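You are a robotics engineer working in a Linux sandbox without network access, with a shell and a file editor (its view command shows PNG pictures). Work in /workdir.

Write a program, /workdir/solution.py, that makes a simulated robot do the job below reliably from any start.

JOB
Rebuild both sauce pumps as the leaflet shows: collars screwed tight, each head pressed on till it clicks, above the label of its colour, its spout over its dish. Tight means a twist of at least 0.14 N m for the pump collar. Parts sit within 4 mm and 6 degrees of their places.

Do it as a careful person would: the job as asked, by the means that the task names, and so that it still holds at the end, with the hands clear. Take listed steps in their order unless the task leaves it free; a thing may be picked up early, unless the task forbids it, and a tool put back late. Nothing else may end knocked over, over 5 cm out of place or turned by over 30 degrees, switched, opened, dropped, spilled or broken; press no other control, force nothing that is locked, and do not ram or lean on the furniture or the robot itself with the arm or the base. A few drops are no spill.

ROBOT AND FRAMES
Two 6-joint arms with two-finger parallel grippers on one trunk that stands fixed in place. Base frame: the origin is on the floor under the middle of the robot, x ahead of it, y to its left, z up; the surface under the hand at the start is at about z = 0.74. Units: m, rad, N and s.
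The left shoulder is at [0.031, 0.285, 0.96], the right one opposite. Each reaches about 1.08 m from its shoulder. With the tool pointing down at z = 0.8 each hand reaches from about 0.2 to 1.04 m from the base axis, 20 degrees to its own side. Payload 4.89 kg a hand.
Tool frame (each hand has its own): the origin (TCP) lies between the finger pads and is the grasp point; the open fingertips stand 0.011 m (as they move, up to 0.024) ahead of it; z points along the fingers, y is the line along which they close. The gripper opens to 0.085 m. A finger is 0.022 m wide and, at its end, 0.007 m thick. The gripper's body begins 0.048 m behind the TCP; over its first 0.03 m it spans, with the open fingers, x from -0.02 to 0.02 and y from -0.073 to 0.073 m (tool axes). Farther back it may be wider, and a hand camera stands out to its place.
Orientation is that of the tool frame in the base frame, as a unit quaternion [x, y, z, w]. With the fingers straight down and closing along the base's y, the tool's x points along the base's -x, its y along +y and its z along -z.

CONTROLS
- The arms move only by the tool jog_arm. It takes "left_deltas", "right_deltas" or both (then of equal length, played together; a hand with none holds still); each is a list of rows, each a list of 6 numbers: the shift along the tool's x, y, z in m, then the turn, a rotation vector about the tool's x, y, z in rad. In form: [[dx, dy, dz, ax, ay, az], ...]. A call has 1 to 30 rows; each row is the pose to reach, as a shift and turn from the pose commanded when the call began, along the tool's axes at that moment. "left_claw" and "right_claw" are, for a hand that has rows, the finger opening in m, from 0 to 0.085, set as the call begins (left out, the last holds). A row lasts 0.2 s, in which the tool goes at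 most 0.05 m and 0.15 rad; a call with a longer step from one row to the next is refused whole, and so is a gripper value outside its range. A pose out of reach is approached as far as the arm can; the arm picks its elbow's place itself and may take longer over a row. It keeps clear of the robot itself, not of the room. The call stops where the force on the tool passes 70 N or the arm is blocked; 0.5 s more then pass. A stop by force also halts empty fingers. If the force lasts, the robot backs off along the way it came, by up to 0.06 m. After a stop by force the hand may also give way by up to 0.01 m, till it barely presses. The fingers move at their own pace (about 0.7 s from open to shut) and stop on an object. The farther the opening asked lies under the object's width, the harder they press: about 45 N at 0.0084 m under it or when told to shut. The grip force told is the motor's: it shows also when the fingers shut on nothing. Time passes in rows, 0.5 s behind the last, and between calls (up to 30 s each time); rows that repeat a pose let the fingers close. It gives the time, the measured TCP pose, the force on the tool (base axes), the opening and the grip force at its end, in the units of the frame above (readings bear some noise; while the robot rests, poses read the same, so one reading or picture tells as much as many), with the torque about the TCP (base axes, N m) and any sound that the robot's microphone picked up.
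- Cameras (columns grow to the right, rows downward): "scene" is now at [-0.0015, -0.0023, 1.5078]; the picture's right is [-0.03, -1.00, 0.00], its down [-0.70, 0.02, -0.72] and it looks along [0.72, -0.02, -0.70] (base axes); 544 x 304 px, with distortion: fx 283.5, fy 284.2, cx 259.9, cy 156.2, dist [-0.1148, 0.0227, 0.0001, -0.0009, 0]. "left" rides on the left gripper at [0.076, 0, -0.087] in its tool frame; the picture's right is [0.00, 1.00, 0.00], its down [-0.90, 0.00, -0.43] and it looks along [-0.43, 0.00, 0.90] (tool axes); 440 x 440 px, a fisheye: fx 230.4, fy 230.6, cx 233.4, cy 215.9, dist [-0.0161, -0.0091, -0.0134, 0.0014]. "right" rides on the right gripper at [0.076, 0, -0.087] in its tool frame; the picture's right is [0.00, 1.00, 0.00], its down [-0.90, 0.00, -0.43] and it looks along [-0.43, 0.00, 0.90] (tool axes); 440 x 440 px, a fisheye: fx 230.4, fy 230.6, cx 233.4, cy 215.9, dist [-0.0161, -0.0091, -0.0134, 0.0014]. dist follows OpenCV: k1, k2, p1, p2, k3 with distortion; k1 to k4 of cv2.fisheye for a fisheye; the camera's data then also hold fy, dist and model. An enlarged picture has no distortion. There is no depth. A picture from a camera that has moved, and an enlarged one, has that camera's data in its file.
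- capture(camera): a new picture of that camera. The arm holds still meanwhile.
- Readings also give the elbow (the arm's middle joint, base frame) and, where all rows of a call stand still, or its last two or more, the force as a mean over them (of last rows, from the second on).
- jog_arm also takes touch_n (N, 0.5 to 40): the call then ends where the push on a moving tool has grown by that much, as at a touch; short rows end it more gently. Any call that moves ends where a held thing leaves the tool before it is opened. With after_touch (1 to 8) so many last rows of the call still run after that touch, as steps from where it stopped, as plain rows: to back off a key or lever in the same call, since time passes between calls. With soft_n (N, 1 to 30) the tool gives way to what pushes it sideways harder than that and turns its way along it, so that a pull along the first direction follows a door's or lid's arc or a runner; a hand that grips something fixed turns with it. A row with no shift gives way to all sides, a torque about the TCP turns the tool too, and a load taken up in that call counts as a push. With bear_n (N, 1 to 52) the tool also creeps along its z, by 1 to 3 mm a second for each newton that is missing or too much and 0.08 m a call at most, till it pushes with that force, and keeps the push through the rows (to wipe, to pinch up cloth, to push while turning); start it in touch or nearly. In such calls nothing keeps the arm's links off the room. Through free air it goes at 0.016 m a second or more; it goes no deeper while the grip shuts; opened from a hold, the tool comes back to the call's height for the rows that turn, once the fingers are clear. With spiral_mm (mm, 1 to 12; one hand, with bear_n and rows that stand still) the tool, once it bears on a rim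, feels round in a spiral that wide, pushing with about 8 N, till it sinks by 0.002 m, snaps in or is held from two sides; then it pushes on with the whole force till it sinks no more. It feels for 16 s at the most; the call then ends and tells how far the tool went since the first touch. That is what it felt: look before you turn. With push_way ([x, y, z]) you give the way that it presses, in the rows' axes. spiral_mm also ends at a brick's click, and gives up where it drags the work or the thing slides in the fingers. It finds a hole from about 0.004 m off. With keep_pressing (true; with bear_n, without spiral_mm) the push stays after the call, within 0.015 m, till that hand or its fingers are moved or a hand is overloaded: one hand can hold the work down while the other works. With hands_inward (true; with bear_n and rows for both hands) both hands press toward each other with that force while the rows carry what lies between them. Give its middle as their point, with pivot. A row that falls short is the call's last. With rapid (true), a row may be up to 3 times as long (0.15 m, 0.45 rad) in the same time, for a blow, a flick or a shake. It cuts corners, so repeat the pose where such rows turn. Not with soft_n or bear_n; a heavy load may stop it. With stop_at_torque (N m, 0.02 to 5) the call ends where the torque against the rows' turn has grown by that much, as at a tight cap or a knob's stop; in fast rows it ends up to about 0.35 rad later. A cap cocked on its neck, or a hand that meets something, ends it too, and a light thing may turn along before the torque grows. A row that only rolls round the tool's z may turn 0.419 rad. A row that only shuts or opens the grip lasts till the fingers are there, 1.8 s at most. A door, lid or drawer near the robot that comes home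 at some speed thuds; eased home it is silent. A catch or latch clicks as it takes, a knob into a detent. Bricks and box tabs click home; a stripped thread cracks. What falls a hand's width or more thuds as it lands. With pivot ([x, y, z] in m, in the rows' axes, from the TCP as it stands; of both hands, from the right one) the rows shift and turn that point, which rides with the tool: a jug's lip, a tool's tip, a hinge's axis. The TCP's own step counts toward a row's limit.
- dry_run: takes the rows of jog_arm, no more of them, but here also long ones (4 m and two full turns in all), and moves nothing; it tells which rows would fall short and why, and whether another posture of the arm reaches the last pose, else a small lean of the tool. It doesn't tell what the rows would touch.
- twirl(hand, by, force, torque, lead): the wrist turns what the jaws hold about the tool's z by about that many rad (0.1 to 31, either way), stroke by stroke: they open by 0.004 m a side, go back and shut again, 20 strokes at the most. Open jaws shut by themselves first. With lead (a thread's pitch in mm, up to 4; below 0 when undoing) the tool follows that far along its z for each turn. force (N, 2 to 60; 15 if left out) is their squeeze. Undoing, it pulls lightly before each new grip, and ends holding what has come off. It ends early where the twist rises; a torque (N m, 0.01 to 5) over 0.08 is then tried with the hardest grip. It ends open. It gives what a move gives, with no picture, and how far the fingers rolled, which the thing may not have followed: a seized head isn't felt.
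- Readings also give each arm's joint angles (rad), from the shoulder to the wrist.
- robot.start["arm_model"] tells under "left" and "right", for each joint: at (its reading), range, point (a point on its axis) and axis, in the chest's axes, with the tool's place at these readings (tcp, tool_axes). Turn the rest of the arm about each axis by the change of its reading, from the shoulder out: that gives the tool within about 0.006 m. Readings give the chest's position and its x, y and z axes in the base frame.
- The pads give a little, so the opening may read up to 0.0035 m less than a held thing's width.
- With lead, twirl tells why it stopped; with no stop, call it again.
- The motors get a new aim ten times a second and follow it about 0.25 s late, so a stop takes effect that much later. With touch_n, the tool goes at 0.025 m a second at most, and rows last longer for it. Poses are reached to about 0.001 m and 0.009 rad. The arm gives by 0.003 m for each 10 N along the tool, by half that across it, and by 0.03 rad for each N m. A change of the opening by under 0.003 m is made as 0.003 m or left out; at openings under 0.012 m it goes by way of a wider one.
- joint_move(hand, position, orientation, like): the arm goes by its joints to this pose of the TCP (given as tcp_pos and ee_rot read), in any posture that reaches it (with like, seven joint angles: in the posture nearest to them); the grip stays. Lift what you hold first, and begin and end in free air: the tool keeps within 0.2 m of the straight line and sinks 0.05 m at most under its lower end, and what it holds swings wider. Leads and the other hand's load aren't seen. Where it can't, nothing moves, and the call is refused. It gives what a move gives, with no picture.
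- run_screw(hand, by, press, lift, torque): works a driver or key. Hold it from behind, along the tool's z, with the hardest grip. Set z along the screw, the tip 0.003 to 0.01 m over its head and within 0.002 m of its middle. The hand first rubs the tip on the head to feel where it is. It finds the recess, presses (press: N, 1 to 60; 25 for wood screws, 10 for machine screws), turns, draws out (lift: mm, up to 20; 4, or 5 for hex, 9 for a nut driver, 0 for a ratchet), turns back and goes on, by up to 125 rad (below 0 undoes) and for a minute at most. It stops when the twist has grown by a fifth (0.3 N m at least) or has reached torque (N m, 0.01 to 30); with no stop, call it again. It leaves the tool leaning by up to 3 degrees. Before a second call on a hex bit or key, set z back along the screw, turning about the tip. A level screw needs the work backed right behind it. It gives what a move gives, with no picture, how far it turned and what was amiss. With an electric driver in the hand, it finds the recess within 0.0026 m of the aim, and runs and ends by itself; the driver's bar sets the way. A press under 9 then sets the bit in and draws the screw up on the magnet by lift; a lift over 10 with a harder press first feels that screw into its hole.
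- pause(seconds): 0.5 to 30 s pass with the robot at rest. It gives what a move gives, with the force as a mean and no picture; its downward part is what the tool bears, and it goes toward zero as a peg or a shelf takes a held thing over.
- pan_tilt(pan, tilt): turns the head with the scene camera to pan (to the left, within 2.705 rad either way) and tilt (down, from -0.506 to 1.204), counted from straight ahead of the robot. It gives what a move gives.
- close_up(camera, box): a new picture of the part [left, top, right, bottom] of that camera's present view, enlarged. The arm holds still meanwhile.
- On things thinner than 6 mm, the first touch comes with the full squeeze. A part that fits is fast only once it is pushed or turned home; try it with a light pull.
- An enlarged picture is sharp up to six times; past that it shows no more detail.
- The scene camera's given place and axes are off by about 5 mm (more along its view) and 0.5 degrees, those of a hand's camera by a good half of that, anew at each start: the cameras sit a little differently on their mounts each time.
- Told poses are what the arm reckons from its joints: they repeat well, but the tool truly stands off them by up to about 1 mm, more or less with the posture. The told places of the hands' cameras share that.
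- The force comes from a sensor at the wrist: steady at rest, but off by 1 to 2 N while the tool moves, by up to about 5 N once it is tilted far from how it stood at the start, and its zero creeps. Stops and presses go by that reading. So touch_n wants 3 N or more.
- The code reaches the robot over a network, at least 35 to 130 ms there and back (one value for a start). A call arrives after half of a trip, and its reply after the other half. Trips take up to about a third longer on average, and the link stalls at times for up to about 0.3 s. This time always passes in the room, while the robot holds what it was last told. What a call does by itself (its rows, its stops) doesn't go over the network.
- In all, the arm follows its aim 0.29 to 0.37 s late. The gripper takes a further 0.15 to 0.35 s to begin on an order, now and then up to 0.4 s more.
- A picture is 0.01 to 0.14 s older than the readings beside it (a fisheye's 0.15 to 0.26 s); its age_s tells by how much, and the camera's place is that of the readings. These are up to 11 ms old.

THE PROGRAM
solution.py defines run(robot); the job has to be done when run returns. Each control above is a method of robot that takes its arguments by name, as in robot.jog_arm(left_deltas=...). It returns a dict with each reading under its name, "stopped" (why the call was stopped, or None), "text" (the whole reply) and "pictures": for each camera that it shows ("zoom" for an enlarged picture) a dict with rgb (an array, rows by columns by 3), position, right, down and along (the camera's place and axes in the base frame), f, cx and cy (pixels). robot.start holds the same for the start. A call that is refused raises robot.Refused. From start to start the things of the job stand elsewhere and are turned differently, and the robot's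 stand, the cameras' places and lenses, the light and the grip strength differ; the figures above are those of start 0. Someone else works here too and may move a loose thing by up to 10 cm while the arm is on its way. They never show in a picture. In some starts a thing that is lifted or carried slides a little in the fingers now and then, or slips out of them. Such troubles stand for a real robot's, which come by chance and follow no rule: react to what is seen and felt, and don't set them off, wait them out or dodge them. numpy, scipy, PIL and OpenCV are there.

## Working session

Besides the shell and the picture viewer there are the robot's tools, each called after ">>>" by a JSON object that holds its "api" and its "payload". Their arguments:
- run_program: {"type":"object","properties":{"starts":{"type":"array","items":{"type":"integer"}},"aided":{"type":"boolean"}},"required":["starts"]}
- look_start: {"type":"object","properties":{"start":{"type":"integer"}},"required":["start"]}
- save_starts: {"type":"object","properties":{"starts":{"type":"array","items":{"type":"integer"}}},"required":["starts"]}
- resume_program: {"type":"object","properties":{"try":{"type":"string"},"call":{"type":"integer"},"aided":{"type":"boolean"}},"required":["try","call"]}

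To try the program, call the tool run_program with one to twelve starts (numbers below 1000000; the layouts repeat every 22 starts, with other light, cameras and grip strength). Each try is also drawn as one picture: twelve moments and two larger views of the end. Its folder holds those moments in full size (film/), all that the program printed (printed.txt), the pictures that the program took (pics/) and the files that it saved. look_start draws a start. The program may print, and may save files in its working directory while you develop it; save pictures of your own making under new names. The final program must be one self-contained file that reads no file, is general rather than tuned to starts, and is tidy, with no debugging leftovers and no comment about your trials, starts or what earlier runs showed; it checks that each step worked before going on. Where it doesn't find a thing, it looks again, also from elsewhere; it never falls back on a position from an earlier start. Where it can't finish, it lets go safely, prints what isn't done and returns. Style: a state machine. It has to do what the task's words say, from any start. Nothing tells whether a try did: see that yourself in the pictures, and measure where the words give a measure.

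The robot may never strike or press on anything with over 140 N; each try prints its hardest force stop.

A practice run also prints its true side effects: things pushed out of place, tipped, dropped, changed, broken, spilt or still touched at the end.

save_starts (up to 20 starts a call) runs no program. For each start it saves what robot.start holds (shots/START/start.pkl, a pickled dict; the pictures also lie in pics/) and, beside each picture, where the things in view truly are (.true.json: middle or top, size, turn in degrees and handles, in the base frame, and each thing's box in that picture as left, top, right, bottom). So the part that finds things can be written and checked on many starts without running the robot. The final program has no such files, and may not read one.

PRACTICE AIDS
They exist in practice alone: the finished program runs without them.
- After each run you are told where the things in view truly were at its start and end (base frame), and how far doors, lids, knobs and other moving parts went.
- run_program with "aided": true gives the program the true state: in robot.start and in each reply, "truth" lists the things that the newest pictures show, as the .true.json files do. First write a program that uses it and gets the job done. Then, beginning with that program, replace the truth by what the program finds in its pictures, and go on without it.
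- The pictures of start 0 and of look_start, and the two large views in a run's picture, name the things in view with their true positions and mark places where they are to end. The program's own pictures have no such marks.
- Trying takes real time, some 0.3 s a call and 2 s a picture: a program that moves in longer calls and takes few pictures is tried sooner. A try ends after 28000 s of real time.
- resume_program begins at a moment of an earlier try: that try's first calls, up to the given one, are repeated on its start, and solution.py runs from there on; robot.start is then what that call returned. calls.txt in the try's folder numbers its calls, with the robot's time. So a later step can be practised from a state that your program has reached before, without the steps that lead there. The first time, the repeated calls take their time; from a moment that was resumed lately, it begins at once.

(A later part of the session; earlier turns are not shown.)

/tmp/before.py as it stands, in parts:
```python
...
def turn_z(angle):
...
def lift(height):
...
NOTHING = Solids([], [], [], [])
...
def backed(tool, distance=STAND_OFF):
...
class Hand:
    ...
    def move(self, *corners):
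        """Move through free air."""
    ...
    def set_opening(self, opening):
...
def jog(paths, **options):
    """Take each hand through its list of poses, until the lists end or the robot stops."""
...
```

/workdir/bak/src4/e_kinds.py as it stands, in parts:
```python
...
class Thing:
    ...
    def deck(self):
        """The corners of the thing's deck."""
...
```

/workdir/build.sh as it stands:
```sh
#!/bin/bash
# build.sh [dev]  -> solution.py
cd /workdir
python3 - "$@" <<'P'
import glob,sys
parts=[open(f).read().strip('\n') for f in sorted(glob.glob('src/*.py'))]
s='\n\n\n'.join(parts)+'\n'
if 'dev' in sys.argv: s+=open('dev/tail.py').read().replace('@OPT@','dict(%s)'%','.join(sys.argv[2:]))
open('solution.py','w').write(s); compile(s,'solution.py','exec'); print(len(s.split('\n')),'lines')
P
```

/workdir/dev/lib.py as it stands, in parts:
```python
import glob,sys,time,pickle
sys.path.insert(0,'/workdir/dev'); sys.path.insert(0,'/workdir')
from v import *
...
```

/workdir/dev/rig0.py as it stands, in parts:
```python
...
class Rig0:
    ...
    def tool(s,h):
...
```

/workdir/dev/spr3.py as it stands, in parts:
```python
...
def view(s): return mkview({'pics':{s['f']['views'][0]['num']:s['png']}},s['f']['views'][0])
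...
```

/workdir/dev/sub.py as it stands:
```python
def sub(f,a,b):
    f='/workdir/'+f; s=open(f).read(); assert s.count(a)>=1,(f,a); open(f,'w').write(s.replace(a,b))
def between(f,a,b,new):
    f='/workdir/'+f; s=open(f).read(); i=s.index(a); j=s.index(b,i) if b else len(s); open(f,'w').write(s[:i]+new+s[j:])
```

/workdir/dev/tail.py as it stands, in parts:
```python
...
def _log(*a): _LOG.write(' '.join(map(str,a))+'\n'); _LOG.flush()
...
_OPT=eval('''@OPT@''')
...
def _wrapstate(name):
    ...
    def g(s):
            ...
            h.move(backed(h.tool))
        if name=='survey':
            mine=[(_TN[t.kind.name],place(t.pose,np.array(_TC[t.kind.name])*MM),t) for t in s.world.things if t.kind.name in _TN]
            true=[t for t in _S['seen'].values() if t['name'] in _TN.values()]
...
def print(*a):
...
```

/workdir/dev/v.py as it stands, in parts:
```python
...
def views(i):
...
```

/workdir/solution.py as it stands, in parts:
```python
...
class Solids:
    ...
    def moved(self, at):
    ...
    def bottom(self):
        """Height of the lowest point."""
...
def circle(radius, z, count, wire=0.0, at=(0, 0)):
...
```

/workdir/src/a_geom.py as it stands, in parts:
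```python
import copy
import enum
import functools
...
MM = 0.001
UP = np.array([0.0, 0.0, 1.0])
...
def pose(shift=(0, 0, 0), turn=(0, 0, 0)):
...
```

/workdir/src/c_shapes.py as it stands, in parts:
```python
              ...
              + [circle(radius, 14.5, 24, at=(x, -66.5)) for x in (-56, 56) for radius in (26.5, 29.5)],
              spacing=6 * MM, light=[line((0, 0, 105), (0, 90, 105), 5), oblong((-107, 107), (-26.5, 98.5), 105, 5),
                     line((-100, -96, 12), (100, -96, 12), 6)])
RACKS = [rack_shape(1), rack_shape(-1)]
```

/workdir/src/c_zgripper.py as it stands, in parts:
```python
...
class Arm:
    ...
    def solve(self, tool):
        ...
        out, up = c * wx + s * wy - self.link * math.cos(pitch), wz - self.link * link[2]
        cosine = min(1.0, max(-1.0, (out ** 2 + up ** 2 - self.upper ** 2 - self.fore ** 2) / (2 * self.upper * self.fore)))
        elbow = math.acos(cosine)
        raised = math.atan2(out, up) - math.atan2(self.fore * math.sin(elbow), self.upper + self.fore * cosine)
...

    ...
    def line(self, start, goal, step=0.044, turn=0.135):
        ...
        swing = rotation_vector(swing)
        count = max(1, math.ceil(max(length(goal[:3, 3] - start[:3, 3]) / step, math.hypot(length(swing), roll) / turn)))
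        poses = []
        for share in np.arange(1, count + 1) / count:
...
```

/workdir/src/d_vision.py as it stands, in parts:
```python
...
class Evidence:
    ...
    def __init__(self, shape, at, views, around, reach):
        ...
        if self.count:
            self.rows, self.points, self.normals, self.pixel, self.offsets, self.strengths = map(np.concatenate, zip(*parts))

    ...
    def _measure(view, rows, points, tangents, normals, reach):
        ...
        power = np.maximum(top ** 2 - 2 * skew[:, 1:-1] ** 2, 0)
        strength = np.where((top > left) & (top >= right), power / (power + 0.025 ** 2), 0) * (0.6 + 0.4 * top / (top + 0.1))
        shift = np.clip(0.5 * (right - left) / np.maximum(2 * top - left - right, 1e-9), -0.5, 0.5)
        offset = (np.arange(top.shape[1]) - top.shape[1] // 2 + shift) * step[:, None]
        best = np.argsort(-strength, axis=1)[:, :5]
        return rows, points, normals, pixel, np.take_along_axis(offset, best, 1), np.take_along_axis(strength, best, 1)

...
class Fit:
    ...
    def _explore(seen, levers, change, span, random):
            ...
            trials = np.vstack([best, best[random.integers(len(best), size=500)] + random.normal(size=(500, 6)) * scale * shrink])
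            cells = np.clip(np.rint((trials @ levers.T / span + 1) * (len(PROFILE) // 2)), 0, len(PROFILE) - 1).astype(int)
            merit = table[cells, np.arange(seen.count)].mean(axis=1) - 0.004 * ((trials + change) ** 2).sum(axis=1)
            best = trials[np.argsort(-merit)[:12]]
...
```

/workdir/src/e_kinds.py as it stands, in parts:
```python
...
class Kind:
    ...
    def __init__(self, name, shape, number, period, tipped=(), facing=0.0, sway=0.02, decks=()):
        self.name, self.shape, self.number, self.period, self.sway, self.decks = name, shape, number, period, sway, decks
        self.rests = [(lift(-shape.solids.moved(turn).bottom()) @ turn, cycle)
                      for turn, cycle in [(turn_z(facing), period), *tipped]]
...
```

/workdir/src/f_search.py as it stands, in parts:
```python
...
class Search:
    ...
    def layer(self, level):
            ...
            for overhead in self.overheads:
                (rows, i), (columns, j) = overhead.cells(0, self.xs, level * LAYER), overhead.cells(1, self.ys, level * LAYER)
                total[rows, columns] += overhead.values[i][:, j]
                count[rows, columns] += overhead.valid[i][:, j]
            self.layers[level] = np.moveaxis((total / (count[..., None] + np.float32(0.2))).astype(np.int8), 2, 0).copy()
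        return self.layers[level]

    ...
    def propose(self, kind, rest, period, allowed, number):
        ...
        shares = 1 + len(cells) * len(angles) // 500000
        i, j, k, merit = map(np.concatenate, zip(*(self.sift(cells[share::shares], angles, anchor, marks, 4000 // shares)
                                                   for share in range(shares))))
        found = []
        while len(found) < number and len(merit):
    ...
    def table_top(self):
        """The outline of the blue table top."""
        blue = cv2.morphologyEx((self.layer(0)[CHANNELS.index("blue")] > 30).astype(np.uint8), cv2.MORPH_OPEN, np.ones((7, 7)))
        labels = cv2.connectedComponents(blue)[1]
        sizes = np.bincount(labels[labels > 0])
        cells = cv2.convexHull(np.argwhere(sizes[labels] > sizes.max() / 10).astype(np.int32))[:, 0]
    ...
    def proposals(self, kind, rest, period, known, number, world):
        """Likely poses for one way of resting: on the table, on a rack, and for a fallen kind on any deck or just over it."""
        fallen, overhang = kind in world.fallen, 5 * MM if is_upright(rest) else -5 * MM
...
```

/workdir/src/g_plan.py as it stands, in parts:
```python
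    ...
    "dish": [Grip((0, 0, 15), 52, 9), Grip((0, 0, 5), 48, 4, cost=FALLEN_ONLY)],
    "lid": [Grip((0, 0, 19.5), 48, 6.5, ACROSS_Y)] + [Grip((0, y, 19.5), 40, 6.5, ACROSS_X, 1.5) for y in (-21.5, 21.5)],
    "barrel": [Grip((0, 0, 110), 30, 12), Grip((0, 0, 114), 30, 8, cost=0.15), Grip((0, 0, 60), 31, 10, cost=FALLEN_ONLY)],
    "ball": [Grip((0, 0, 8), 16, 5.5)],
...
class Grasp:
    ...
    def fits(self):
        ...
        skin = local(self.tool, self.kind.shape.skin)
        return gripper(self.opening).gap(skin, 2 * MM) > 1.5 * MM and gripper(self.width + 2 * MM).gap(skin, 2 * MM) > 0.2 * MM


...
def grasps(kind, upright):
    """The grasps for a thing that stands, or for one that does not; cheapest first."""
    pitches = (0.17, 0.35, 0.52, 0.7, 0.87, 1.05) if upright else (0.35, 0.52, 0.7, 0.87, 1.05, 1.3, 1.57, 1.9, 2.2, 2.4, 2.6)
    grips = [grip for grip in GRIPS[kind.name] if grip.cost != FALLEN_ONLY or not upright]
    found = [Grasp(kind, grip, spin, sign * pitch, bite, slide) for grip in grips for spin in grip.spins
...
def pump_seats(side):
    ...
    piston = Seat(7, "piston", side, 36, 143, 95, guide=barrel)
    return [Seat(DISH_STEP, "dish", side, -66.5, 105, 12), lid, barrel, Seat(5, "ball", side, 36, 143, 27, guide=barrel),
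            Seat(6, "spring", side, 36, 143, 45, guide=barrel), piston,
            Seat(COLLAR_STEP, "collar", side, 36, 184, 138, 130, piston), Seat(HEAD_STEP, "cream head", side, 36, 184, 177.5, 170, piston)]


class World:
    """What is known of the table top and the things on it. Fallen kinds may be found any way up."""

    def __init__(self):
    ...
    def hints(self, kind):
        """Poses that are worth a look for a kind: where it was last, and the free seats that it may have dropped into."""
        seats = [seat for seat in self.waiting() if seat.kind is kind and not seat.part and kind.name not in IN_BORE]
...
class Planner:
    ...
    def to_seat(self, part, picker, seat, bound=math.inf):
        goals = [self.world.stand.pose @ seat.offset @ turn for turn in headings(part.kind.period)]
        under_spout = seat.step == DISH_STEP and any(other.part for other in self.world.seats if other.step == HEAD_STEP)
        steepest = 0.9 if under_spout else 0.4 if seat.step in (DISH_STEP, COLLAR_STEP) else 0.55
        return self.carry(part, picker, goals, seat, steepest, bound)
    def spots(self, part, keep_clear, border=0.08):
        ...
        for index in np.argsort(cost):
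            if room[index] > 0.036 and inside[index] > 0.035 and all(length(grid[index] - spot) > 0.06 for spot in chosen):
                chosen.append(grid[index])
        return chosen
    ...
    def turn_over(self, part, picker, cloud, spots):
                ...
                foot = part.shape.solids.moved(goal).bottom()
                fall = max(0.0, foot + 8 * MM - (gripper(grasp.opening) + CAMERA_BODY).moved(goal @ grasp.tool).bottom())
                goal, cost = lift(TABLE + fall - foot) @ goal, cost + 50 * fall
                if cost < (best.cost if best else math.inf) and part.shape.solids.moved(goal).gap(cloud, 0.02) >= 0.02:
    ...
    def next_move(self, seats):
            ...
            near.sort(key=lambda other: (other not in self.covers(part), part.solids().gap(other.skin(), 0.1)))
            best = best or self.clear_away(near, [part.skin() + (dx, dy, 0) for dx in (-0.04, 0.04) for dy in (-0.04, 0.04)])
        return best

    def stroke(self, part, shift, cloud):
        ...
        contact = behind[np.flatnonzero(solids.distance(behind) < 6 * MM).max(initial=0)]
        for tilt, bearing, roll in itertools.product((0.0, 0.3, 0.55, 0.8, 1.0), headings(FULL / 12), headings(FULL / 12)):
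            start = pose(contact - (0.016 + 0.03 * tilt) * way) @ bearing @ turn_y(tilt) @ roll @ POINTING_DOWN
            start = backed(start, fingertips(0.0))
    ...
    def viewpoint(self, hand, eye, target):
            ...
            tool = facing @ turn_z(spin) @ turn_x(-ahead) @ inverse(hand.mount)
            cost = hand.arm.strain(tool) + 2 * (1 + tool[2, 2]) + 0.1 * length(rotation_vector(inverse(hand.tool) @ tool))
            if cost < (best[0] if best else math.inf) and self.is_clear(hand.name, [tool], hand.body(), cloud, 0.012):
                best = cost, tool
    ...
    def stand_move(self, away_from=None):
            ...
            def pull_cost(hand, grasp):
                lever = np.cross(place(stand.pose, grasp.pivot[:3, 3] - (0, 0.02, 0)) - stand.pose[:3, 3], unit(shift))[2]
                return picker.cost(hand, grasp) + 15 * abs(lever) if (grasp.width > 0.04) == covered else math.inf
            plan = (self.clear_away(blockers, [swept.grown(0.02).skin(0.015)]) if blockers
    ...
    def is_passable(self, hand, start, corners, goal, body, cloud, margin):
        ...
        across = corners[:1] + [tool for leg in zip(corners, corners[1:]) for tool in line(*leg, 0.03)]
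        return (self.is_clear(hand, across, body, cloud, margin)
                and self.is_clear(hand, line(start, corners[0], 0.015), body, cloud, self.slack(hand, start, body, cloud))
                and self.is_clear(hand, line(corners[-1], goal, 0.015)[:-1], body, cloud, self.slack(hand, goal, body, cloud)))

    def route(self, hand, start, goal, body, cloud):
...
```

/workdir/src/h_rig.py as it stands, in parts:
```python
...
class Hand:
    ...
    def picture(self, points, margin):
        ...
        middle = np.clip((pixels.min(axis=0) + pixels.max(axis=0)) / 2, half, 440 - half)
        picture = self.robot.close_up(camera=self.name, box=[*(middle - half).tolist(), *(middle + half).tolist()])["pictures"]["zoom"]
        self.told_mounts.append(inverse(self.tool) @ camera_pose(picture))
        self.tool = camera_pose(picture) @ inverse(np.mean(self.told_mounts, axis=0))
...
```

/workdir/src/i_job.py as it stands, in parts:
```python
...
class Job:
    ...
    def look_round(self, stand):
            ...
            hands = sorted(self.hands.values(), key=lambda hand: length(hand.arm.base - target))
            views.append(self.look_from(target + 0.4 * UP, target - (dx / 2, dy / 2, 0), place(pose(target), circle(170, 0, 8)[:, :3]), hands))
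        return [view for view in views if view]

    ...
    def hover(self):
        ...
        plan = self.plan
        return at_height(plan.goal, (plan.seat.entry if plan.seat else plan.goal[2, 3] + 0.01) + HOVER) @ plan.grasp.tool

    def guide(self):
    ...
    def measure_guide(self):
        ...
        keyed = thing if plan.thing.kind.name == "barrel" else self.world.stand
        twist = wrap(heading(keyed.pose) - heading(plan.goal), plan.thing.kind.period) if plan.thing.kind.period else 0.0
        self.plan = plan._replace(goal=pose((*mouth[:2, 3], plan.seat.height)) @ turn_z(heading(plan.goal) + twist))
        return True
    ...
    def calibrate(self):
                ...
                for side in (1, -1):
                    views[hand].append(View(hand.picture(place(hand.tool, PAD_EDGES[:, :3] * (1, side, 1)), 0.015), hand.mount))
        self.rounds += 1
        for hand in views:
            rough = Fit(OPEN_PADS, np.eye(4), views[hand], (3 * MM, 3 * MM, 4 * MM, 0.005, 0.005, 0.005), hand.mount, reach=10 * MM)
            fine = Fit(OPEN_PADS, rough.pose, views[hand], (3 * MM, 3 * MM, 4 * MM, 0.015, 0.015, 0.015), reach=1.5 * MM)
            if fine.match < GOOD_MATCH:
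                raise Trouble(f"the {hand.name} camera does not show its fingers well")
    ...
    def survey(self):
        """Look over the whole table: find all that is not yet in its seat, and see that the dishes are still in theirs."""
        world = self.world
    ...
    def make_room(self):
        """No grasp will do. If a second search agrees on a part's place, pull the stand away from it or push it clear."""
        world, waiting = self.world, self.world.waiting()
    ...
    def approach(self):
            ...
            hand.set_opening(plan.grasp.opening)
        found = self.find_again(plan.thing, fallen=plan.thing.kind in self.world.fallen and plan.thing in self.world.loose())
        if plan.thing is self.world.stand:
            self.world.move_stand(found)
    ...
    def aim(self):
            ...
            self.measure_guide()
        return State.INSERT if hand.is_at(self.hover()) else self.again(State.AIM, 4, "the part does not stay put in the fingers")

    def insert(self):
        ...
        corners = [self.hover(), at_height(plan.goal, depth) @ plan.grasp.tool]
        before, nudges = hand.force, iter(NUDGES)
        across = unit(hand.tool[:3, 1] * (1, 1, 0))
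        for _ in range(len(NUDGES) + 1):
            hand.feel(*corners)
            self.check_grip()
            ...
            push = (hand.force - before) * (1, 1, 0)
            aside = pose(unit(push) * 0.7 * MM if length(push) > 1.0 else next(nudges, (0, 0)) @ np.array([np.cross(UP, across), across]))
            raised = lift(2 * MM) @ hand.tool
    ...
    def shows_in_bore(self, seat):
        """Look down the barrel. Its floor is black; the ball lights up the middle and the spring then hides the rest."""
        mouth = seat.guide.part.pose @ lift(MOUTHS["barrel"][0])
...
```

```bash
cd /workdir && cat > /tmp/e.py <<'E'
import sys; sys.path.insert(0,'/workdir/dev')
from sub import *
sub('src/e_kinds.py','''        self.name, self.shape, self.number, self.period, self.sway, self.decks = name, shape, number, period, sway, decks
''','''        self.name, self.shape, self.number = name, shape, number
        self.period, self.sway, self.decks = period, sway, decks
''')
sub('src/f_search.py','''                (rows, i), (columns, j) = overhead.cells(0, self.xs, level * LAYER), overhead.cells(1, self.ys, level * LAYER)
''','''                rows, i = overhead.cells(0, self.xs, level * LAYER)
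                columns, j = overhead.cells(1, self.ys, level * LAYER)
''')
sub('src/f_search.py','''            self.layers[level] = np.moveaxis((total / (count[..., None] + np.float32(0.2))).astype(np.int8), 2, 0).copy()
''','''            mean = (total / (count[..., None] + np.float32(0.2))).astype(np.int8)
            self.layers[level] = np.moveaxis(mean, 2, 0).copy()
''')
sub('src/f_search.py','''        i, j, k, merit = map(np.concatenate, zip(*(self.sift(cells[share::shares], angles, anchor, marks, 4000 // shares)
                                                   for share in range(shares))))
''','''        sifted = [self.sift(cells[share::shares], angles, anchor, marks, 4000 // shares) for share in range(shares)]
        i, j, k, merit = map(np.concatenate, zip(*sifted))
''')
sub('src/f_search.py','''        blue = cv2.morphologyEx((self.layer(0)[CHANNELS.index("blue")] > 30).astype(np.uint8), cv2.MORPH_OPEN, np.ones((7, 7)))
        labels = cv2.connectedComponents(blue)[1]
''','''        blue = (self.layer(0)[CHANNELS.index("blue")] > 30).astype(np.uint8)
        labels = cv2.connectedComponents(cv2.morphologyEx(blue, cv2.MORPH_OPEN, np.ones((7, 7))))[1]
''')
sub('src/f_search.py','on the table, on a rack, and for a fallen kind on any deck or just over it.','on the table or a rack, and for a fallen kind on or over any deck.')
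sub('src/d_vision.py','''        strength = np.where((top > left) & (top >= right), power / (power + 0.025 ** 2), 0) * (0.6 + 0.4 * top / (top + 0.1))
''','''        peak = (top > left) & (top >= right)
        strength = np.where(peak, power / (power + 0.025 ** 2), 0) * (0.6 + 0.4 * top / (top + 0.1))
''')
sub('src/d_vision.py','''            cells = np.clip(np.rint((trials @ levers.T / span + 1) * (len(PROFILE) // 2)), 0, len(PROFILE) - 1).astype(int)
''','''            cells = np.rint((trials @ levers.T / span + 1) * (len(PROFILE) // 2))
            cells = np.clip(cells, 0, len(PROFILE) - 1).astype(int)
''')
sub('src/d_vision.py','self.rows, self.points, self.normals, self.pixel, self.offsets, self.strengths = map(np.concatenate, zip(*parts))','self.points, self.normals, self.pixel, self.offsets, self.strengths = map(np.concatenate, zip(*parts))')
sub('src/d_vision.py','return rows, points, normals, pixel, np.take','return points, normals, pixel, np.take')
sub('src/c_zgripper.py','''        cosine = min(1.0, max(-1.0, (out ** 2 + up ** 2 - self.upper ** 2 - self.fore ** 2) / (2 * self.upper * self.fore)))
''','''        cosine = (out ** 2 + up ** 2 - self.upper ** 2 - self.fore ** 2) / (2 * self.upper * self.fore)
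        cosine = min(1.0, max(-1.0, cosine))
''')
sub('src/c_zgripper.py','''        count = max(1, math.ceil(max(length(goal[:3, 3] - start[:3, 3]) / step, math.hypot(length(swing), roll) / turn)))
''','''        count = math.ceil(max(1, length(goal[:3, 3] - start[:3, 3]) / step, math.hypot(length(swing), roll) / turn))
''')
sub('src/g_plan.py','''    "lid": [Grip((0, 0, 19.5), 48, 6.5, ACROSS_Y)] + [Grip''','''    "lid": [Grip((0, 0, 19.5), 48, 6.5, ACROSS_Y)]
    + [Grip''')
sub('src/g_plan.py','''        return gripper(self.opening).gap(skin, 2 * MM) > 1.5 * MM and gripper(self.width + 2 * MM).gap(skin, 2 * MM) > 0.2 * MM
''','''        return (gripper(self.opening).gap(skin, 2 * MM) > 1.5 * MM
                and gripper(self.width + 2 * MM).gap(skin, 2 * MM) > 0.2 * MM)
''')
sub('src/g_plan.py','''    pitches = (0.17, 0.35, 0.52, 0.7, 0.87, 1.05) if upright else (0.35, 0.52, 0.7, 0.87, 1.05, 1.3, 1.57, 1.9, 2.2, 2.4, 2.6)
''','''    pitches = ((0.17, 0.35, 0.52, 0.7, 0.87, 1.05) if upright
               else (0.35, 0.52, 0.7, 0.87, 1.05, 1.3, 1.57, 1.9, 2.2, 2.4, 2.6))
''')
between('src/g_plan.py','    return [Seat(DISH_STEP, "dish"','\n\nclass World','''    return [Seat(DISH_STEP, "dish", side, -66.5, 105, 12), lid, barrel,
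            Seat(5, "ball", side, 36, 143, 27, guide=barrel), Seat(6, "spring", side, 36, 143, 45, guide=barrel),
            piston, Seat(COLLAR_STEP, "collar", side, 36, 184, 138, 130, piston),
            Seat(HEAD_STEP, "cream head", side, 36, 184, 177.5, 170, piston)]
''')
sub('src/g_plan.py','Poses that are worth a look for a kind: where it was last, and the free seats that it may have dropped into.','Poses worth a look for a kind: where it was last, and the free seats that it may have dropped into.')
sub('src/g_plan.py','''        under_spout = seat.step == DISH_STEP and any(other.part for other in self.world.seats if other.step == HEAD_STEP)
''','''        under_spout = seat.step == DISH_STEP and any("head" in other.kind.name for other in self.world.seated())
''')
sub('src/g_plan.py','''            if room[index] > 0.036 and inside[index] > 0.035 and all(length(grid[index] - spot) > 0.06 for spot in chosen):
''','''            is_free = room[index] > 0.036 and inside[index] > 0.035
            if is_free and all(length(grid[index] - spot) > 0.06 for spot in chosen):
''')
sub('src/g_plan.py','''                fall = max(0.0, foot + 8 * MM - (gripper(grasp.opening) + CAMERA_BODY).moved(goal @ grasp.tool).bottom())
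''','''                body = (gripper(grasp.opening) + CAMERA_BODY).moved(goal @ grasp.tool)
                fall = max(0.0, foot + 8 * MM - body.bottom())
''')
sub('src/g_plan.py','''            best = best or self.clear_away(near, [part.skin() + (dx, dy, 0) for dx in (-0.04, 0.04) for dy in (-0.04, 0.04)])
''','''            around = [part.skin() + (dx, dy, 0) for dx in (-0.04, 0.04) for dy in (-0.04, 0.04)]
            best = best or self.clear_away(near, around)
''')
sub('src/g_plan.py','''        for tilt, bearing, roll in itertools.product((0.0, 0.3, 0.55, 0.8, 1.0), headings(FULL / 12), headings(FULL / 12)):
''','''        turns = headings(FULL / 12)
        for tilt, bearing, roll in itertools.product((0.0, 0.3, 0.55, 0.8, 1.0), turns, turns):
''')
sub('src/g_plan.py','''            cost = hand.arm.strain(tool) + 2 * (1 + tool[2, 2]) + 0.1 * length(rotation_vector(inverse(hand.tool) @ tool))
''','''            turn = length(rotation_vector(inverse(hand.tool) @ tool))
            cost = hand.arm.strain(tool) + 2 * (1 + tool[2, 2]) + 0.1 * turn
''')
sub('src/g_plan.py','''                lever = np.cross(place(stand.pose, grasp.pivot[:3, 3] - (0, 0.02, 0)) - stand.pose[:3, 3], unit(shift))[2]
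''','''                off_centre = place(stand.pose, grasp.pivot[:3, 3] - (0, 0.02, 0)) - stand.pose[:3, 3]
                lever = np.cross(off_centre, unit(shift))[2]
''')
sub('src/g_plan.py','''        return (self.is_clear(hand, across, body, cloud, margin)
                and self.is_clear(hand, line(start, corners[0], 0.015), body, cloud, self.slack(hand, start, body, cloud))
                and self.is_clear(hand, line(corners[-1], goal, 0.015)[:-1], body, cloud, self.slack(hand, goal, body, cloud)))
''','''        ends = (start, line(start, corners[0], 0.015)), (goal, line(corners[-1], goal, 0.015)[:-1])
        return (self.is_clear(hand, across, body, cloud, margin)
                and all(self.is_clear(hand, leg, body, cloud, self.slack(hand, end, body, cloud)) for end, leg in ends))
''')
sub('src/h_rig.py','''        picture = self.robot.close_up(camera=self.name, box=[*(middle - half).tolist(), *(middle + half).tolist()])["pictures"]["zoom"]
''','''        window = [*(middle - half).tolist(), *(middle + half).tolist()]
        picture = self.robot.close_up(camera=self.name, box=window)["pictures"]["zoom"]
''')
J='src/i_job.py'
sub(J,'''            views.append(self.look_from(target + 0.4 * UP, target - (dx / 2, dy / 2, 0), place(pose(target), circle(170, 0, 8)[:, :3]), hands))
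''','''            area = place(pose(target), circle(170, 0, 8)[:, :3])
            views.append(self.look_from(target + 0.4 * UP, target - (dx / 2, dy / 2, 0), area, hands))
''')
sub(J,'''        return at_height(plan.goal, (plan.seat.entry if plan.seat else plan.goal[2, 3] + 0.01) + HOVER) @ plan.grasp.tool
''','''        entry = plan.seat.entry if plan.seat else plan.goal[2, 3] + 0.01
        return at_height(plan.goal, entry + HOVER) @ plan.grasp.tool
''')
sub(J,'''        twist = wrap(heading(keyed.pose) - heading(plan.goal), plan.thing.kind.period) if plan.thing.kind.period else 0.0
''','''        period = plan.thing.kind.period
        twist = wrap(heading(keyed.pose) - heading(plan.goal), period) if period else 0.0
''')
sub(J,'''                    views[hand].append(View(hand.picture(place(hand.tool, PAD_EDGES[:, :3] * (1, side, 1)), 0.015), hand.mount))
''','''                    pad = place(hand.tool, PAD_EDGES[:, :3] * (1, side, 1))
                    views[hand].append(View(hand.picture(pad, 0.015), hand.mount))
''')
sub(J,'''        for hand in views:
            rough = Fit(OPEN_PADS, np.eye(4), views[hand], (3 * MM, 3 * MM, 4 * MM, 0.005, 0.005, 0.005), hand.mount, reach=10 * MM)
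            fine = Fit(OPEN_PADS, rough.pose, views[hand], (3 * MM, 3 * MM, 4 * MM, 0.015, 0.015, 0.015), reach=1.5 * MM)
''','''        shifts = 3 * MM, 3 * MM, 4 * MM
        for hand in views:
            rough = Fit(OPEN_PADS, np.eye(4), views[hand], (*shifts, 0.005, 0.005, 0.005), hand.mount, reach=10 * MM)
            fine = Fit(OPEN_PADS, rough.pose, views[hand], (*shifts, 0.015, 0.015, 0.015), reach=1.5 * MM)
''')
sub(J,'Look over the whole table: find all that is not yet in its seat, and see that the dishes are still in theirs.','Look over the whole table: find all that is not in its seat, and see that the dishes are still in theirs.')
sub(J,"No grasp will do. If a second search agrees on a part's place, pull the stand away from it or push it clear.","No grasp will do. If two searches agree on a part's place, pull the stand away from it or push it clear.")
sub(J,'''        found = self.find_again(plan.thing, fallen=plan.thing.kind in self.world.fallen and plan.thing in self.world.loose())
''','''        fallen = plan.thing.kind in self.world.fallen and plan.thing in self.world.loose()
        found = self.find_again(plan.thing, fallen=fallen)
''')
sub(J,'''        return State.INSERT if hand.is_at(self.hover()) else self.again(State.AIM, 4, "the part does not stay put in the fingers")
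''','''        if hand.is_at(self.hover()):
            return State.INSERT
        return self.again(State.AIM, 4, "the part does not stay put in the fingers")
''')
sub(J,'''        before, nudges = hand.force, iter(NUDGES)
        across = unit(hand.tool[:3, 1] * (1, 1, 0))
''','''        across = unit(hand.tool[:3, 1] * (1, 1, 0))
        before, nudges = hand.force, iter(NUDGES @ np.array([np.cross(UP, across), across]))
''')
sub(J,'next(nudges, (0, 0)) @ np.array([np.cross(UP, across), across]))','next(nudges, (0, 0, 0)))')
sub(J,'Look down the barrel. Its floor is black; the ball lights up the middle and the spring then hides the rest.','Look down the barrel. Its floor is black; the ball lights up the middle, and the spring hides the rest.')
sub('src/a_geom.py','import copy\n','''"""Rebuild the two sauce pumps on their stand, in the order of the leaflet.

The hand cameras find the stand and the parts by fitting known shapes to the edges in their
pictures. A planner picks a hand, a grasp and a free way for each part. The state machine at the
end of the file carries out each step, checks it, and looks over the table anew after a setback.
"""

import copy
''')
E
python3 /tmp/e.py && sed -n 42,59p src/d_vision.py && grep -n "rows" dev/sf.py dev/lib.py | head -3; ./build.sh && cp solution.py /tmp/mid.py && cat > dev/wrap.py <<'E'
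import glob,io,tokenize,re
def split(lines,n):
    src=''.join(lines); stack=[]; cands=[]
    for t in tokenize.generate_tokens(io.StringIO(src).readline):
        if t.start[0]>n+1: break
        if t.type==tokenize.OP and t.string in '([{' and t.string: stack.append(t.end[1])
        elif t.type==tokenize.OP and t.string in ')]}' and t.string: stack.pop()
        elif t.start[0]==n+1 and stack:
            if t.string==',': cands.append((len(stack),2,t.end[1],stack[-1]))
            elif t.type==tokenize.NAME and t.string in('for','if','and'): cands.append((len(stack),{'for':0,'if':0,'and':1}[t.string],t.start[1],stack[-1]))
    l=lines[n].rstrip('\n')
    ok=[c for c in cands if len(l[:c[2]].rstrip())<=120 and 12<len(l[c[2]:].strip())<=120-c[3] and len(l[:c[2]].strip())>12]
    if not ok: print('LEFT',l); return False
    c=min(ok,key=lambda c:(c[0],c[1],c[2] if c[1]==0 else -c[2]))
    lines[n:n+1]=[l[:c[2]].rstrip()+'\n',' '*c[3]+l[c[2]:].strip()+'\n']; print(lines[n]+lines[n+1],end=''); return True
for f in sorted(glob.glob('/workdir/src/*.py')):
    L=open(f).readlines(); n=0
    while n<len(L):
        if len(L[n].rstrip('\n'))>120: split(L,n)
        n+=1
    open(f,'w').write(''.join(L))
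E
python3 dev/wrap.py; ./build.sh; python3 -c "
import ast;print(ast.dump(ast.parse(open('/tmp/mid.py').read()))==ast.dump(ast.parse(open('solution.py').read())))"
```

```text
class Evidence:
    """The picture edges found across each visible edge sample of a shape at a guessed pose."""

    def __init__(self, shape, at, views, around, reach):
        parts = [self._measure(view, *view.outline(shape, at, around), reach) for view in views]
        parts = [part for part in parts if part is not None]
        self.count = sum(len(part[0]) for part in parts)
        if self.count:
            self.points, self.normals, self.pixel, self.offsets, self.strengths = map(np.concatenate, zip(*parts))

    @staticmethod
    def _measure(view, rows, points, tangents, normals, reach):
        if len(rows) < 6:
            return None
        pixel = local(view.camera, points)[:, 2] / view.focal
        step = np.maximum(reach, 5 * pixel) * (PROFILE[1] - PROFILE[0])
dev/lib.py:12:        rows,p,t,n=view.outline(shape,at,around or NOTHING)
2159 lines
    return edge(np.tile((0.0, 0.0, z), (count, 1)),
                np.column_stack([flat * np.cos(angles), flat * np.sin(angles), rise]), radius)
    return Shape([tube(9, (3, 47))],
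                 [edge(np.column_stack([x, y, z]), np.column_stack([-y, x, np.gradient(z, angles)]), 0.97)])
BARREL = Shape([tube(15, (8, 120), 12), tube(14.2, (120, 122), 13.3), tube(11, (0, 8)),
                box((-18, 18), (-18, 18), (88, 92.7), 12)],
BALL = Shape([tube(7.2, (4, 12)), tube(4.5, (1.2, 14.8)), tube(1.5, (0, 16))], [globe(8, 8, 34)],
             spot=[circle(3, 9, 4)], glint=[circle(0.5, 13, 4)])
               [circle(4.8, 89.3, 20), circle(5.95, 87.3, 16), circle(11.4, 18.7, 28), circle(11.4, 11, 28),
                circle(11.7, 7, 28),
COLLAR = Shape([tube(20.7, (0, 17.3), 6.6)],
               [circle(20.95, 17.4, 90), circle(6.7, 17.4, 28), circle(20.95, 0.5, 45), circle(15.5, 0, 36),
    links = [box((-20, 20), sorted((side * max(0.0, half / 2 - 4), side * (half + 1))), (-85, tip - 44))
             for side in (1, -1)]
        return Solids(frames, [(0.045, 0.045, 0.11), (0.048, 0.048, 0.125), (0.052, 0.052, self.fore / 2)],
                      [True] * 3, [0] * 3)
            trials = np.vstack([best, best[random.integers(len(best),
                                                           size=500)] + random.normal(size=(500, 6)) * scale * shrink])
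    return sum((thing.solids()
                for thing in things if length(thing.centre() - near) < radius + thing.kind.radius), NOTHING)
        coloured = [(point, CHANNELS.index(name))
                    for name, points in shape.colours.items() for point in place(rest, points)]
    "barrel": [Grip((0, 0, 110), 30, 12), Grip((0, 0, 114), 30, 8, cost=0.15),
               Grip((0, 0, 60), 31, 10, cost=FALLEN_ONLY)],
        return [thing
                for thing in self.things if thing.kind.name in GRIPS and thing not in [self.stand, *self.seated()]]
                + [at_height(self.stand.pose @ seat.offset, height)
                   for seat in seats for height in {seat.height, seat.home}])
        lying = [turn_z(math.pi + angle - math.atan2(lying[1, 2], lying[0, 2])) @ lying
                 for angle in (0, 0.5, -0.5, 1, -1)]
                  if inset(world.top, stand.pose[:3, 3] + shift) > 0.105
                  and self.works_at(pose(shift) @ stand.pose, 0.41)]
                and all(self.gap(hand, tool, body, cloud, margin) >= margin
                        and body.moved(tool).bottom() > TABLE + margin
        labels = {side: place(stand.pose @ pose(np.array([56 * side, -31, 75]) * MM) @ turn_x(QUARTER), LABEL)
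                  for side in (1, -1)}
                redness = {side: np.median(view.sample(view.image, points[None])[0] @ (1, -1, 0))
                           for side, points in labels.items()}
                reply = self.robot.twirl(hand=hand.name, by=18.0, force=15.0, torque=COLLAR_TORQUE,
                                         lead=THREAD_PITCH_MM)
        middle, ring = (np.median(view.sample(view.image, place(floor, circle(radius, 0, 32)[None, :, :3])))
                        for radius in (4, 11))
2180 lines
True
```

```bash
cd /workdir && cat > /tmp/e.py <<'E'
import sys; sys.path.insert(0,'/workdir/dev')
from sub import *
between('src/d_vision.py','            trials = np.vstack([best, best[random','            cells = np.rint((trials','''            parents = best[random.integers(len(best), size=500)]
            trials = np.vstack([best, parents + random.normal(size=(500, 6)) * scale * shrink])
''')
sub('src/e_kinds.py','''    return sum((thing.solids()
                for thing in things if length(thing.centre() - near) < radius + thing.kind.radius), NOTHING)''','''    close = [thing for thing in things if length(thing.centre() - near) < radius + thing.kind.radius]
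    return sum((thing.solids() for thing in close), NOTHING)''')
sub('src/g_plan.py','''        return [thing
                for thing in self.things if thing.kind.name in GRIPS and thing not in [self.stand, *self.seated()]]''','''        return [thing for thing in self.things
                if thing.kind.name in GRIPS and thing not in [self.stand, *self.seated()]]''')
sub('src/c_shapes.py','''                circle(11.7, 7, 28),
                sides(6, (22, 85), 12)''','''                circle(11.7, 7, 28), sides(6, (22, 85), 12)''')
sub('src/c_shapes.py','''              spacing=6 * MM, light=[line((0, 0, 105)''','''              spacing=6 * MM,
              light=[line((0, 0, 105)''')
sub('src/d_vision.py','''    def _measure(view, rows, points, tangents, normals, reach):
        if len(rows) < 6:''','''    def _measure(view, points, tangents, normals, reach):
        if len(points) < 6:''')
E
python3 /tmp/e.py; sed -n 1,41p src/d_vision.py; grep -n "outline(" src/*.py dev/lib.py
```

```text
# ---------------------------------------------------------------------------------------------
# Fitting a shape's edges to pictures
# ---------------------------------------------------------------------------------------------

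class View:
    """An enlarged picture with its camera pose and the solids that stand in its way."""

    def __init__(self, picture, camera, blockers=NOTHING):
        self.image = np.log(np.asarray(picture["rgb"], np.float32) + 12)
        self.focal = picture["f"]
        self.centre = np.array([picture["cx"], picture["cy"]]) - 0.5
        self.camera, self.eye, self.blockers = camera, camera[:3, 3], blockers

    def project(self, points):
        seen = local(self.camera, points)
        return (self.centre + self.focal * seen[..., :2] / np.maximum(seen[..., 2:], 1e-3)).astype(np.float32)

    def covers(self, points, border=4):
        pixels = self.project(points)
        return ((pixels > border) & (pixels < np.array(self.image.shape[1::-1]) - 1 - border)).all(axis=-1)

    def sample(self, image, points):
        """Values of an image at a two-dimensional array of points."""
        return cv2.remap(image, self.project(points), None, cv2.INTER_LINEAR, borderMode=cv2.BORDER_REPLICATE)

    def outline(self, shape, at, around):
        """The shape's edge samples that this view shows: row numbers, points, tangents, normals."""
        centre, tangent, wire = place(at, shape.edges[:, :3]), shape.edges[:, 3:6] @ at[:3, :3].T, shape.edges[:, 6:]
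        side = np.cross(tangent, self.eye - centre)
        apart = length(side)[:, None] + 1e-9
        sine = np.clip(wire / apart, -1, 1)
        normal = (side * np.sqrt(1 - sine ** 2) + np.cross(side, tangent) * sine) / apart
        point = centre + wire * normal
        rows = np.flatnonzero(self.covers(point) & (apart[:, 0] > 0.2 * length(self.eye - centre)))
        if len(rows):
            solids = shape.solids.moved(at).grown(-0.4 * MM) + (self.blockers + around).grown(1.2 * MM)
            rows = rows[~solids.hide(self.eye, point[rows])]
        return rows, point[rows], tangent[rows], normal[rows]


PROFILE = np.linspace(-1, 1, 41)
src/d_vision.py:26:    def outline(self, shape, at, around):
src/d_vision.py:48:        parts = [self._measure(view, *view.outline(shape, at, around), reach) for view in views]
src/f_search.py:85:        _, points, tangents, _ = above.outline(shape, rest, NOTHING)
dev/lib.py:12:        rows,p,t,n=view.outline(shape,at,around or NOTHING)
```

```bash
cd /workdir && cat > /tmp/e.py <<'E'
import sys; sys.path.insert(0,'/workdir/dev')
from sub import *
sub('src/d_vision.py','return rows, point[rows], tangent[rows], normal[rows]','return point[rows], tangent[rows], normal[rows]')
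sub('src/d_vision.py','this view shows: row numbers, points, tangents, normals.','this view shows: their points, tangents and normals.')
sub('src/f_search.py','_, points, tangents, _ = above','points, tangents, _ = above')
sub('dev/lib.py','rows,p,t,n=view.outline','p,t,n=view.outline')
sub('dev/tail.py','''        if name=='survey':
            mine=''','''        if name=='tighten' and _OPT.get('probe'):
            h=s.hand; h.move(h.tool@lift(.05)); op=h.width; h.set_opening(.03); t0=h.tool; z0=s.robot.pause(seconds=.6)[h.name+'_wrist_torque'][2]; out=[]
            for k in range(1,16):
                q=jog({h:[h.tool@turn_z(.012)]*3}); tz=q[h.name+'_wrist_torque'][2]-z0
                out.append('%.3f:%.2f'%(rotation_vector(inverse(t0)@h.tool)[2],tz))
                if abs(tz)>.27: break
            _log('  PROBE',' '.join(out)); h.set_opening(.054); h.move(backed(h.tool))
        if name=='survey':
            mine=''')
E
python3 /tmp/e.py; sed -n 12,16p dev/lib.py | cut -c1-140; ./build.sh dev probe=True; awk 'length>120' src/*.py | wc -l; grep -l crack runs/0{1,2}*/log.txt; cd dev; (OMP_NUM_THREADS=1 timeout 500 python3 mock.py 0 4 9 13 > /tmp/m1 2>&1 &  OMP_NUM_THREADS=1 timeout 500 python3 srch.py 021_start54 3 piston > /tmp/m2 2>&1; wait); cut -c1-260 /tmp/m1 /tmp/m2
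```

```text
        p,t,n=view.outline(shape,at,around or NOTHING)
        for u in view.project(p): cv2.circle(im,tuple(int(round(x*16)) for x in (u+0.5)*scale-0.5),int(16*0.9),col,-1,cv2.LINE_AA,4)
    return im
_CAL=pickle.load(open('/workdir/dev/calibf.pkl','rb'))
def E_of(i,h): p=_CAL[i,h]; return pose(p[:3]*MM,p[3:6]*1e-3)
2291 lines
0
0 OK 51s >COLLl10 STANDr-40/10p0 dishr dishl lidr lidl-10 barrr barrl balll(5s) ballr(5s) spril sprir pistl pistr-10 collr colll(4s) red r(5s) creal(8s) low 2.4/7.6
4 OK 35s >LIDl STANDl-50/30p0 dishl dishl lidl lidr-10 barrl-10 barrr-10 balll ballr10 spril sprir-30 pistl pistr-10 colll colll(4s) creal red r-10 low 2.1/7.6
9 OK 63s dishl dishl lidl lidl10(7s) barrl barrr-30 balll ballr10 spril spril20(5s) pistl pistr-20 colll(4s) collr-20(7s) red l(7s) creal(10s) low 2.6/9.9
13 OK 74s >BARRl >CREAl >COLLl-10 STANDl-100/30p0 dishl(9s) dishl-10(7s) lidr lidl-10 barrl barrl balll(6s) balll(4s) spril >SPRIr-50 spril-10(5s) pistl pistr-10 colll colll-20(6s) creal(4s) red r-20(7s) low 2.5/9.9
piston 3s [671. 217. 750.] lean 94 0.48; [839. -56. 855.] lean 94 0.28; [825.  34. 865.] lean 94 0.27; [832. -42. 868.] lean 94 0.25
   true [(array([668., 217., 749.]), 95), (array([770., -69., 879.]), 0)]
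```

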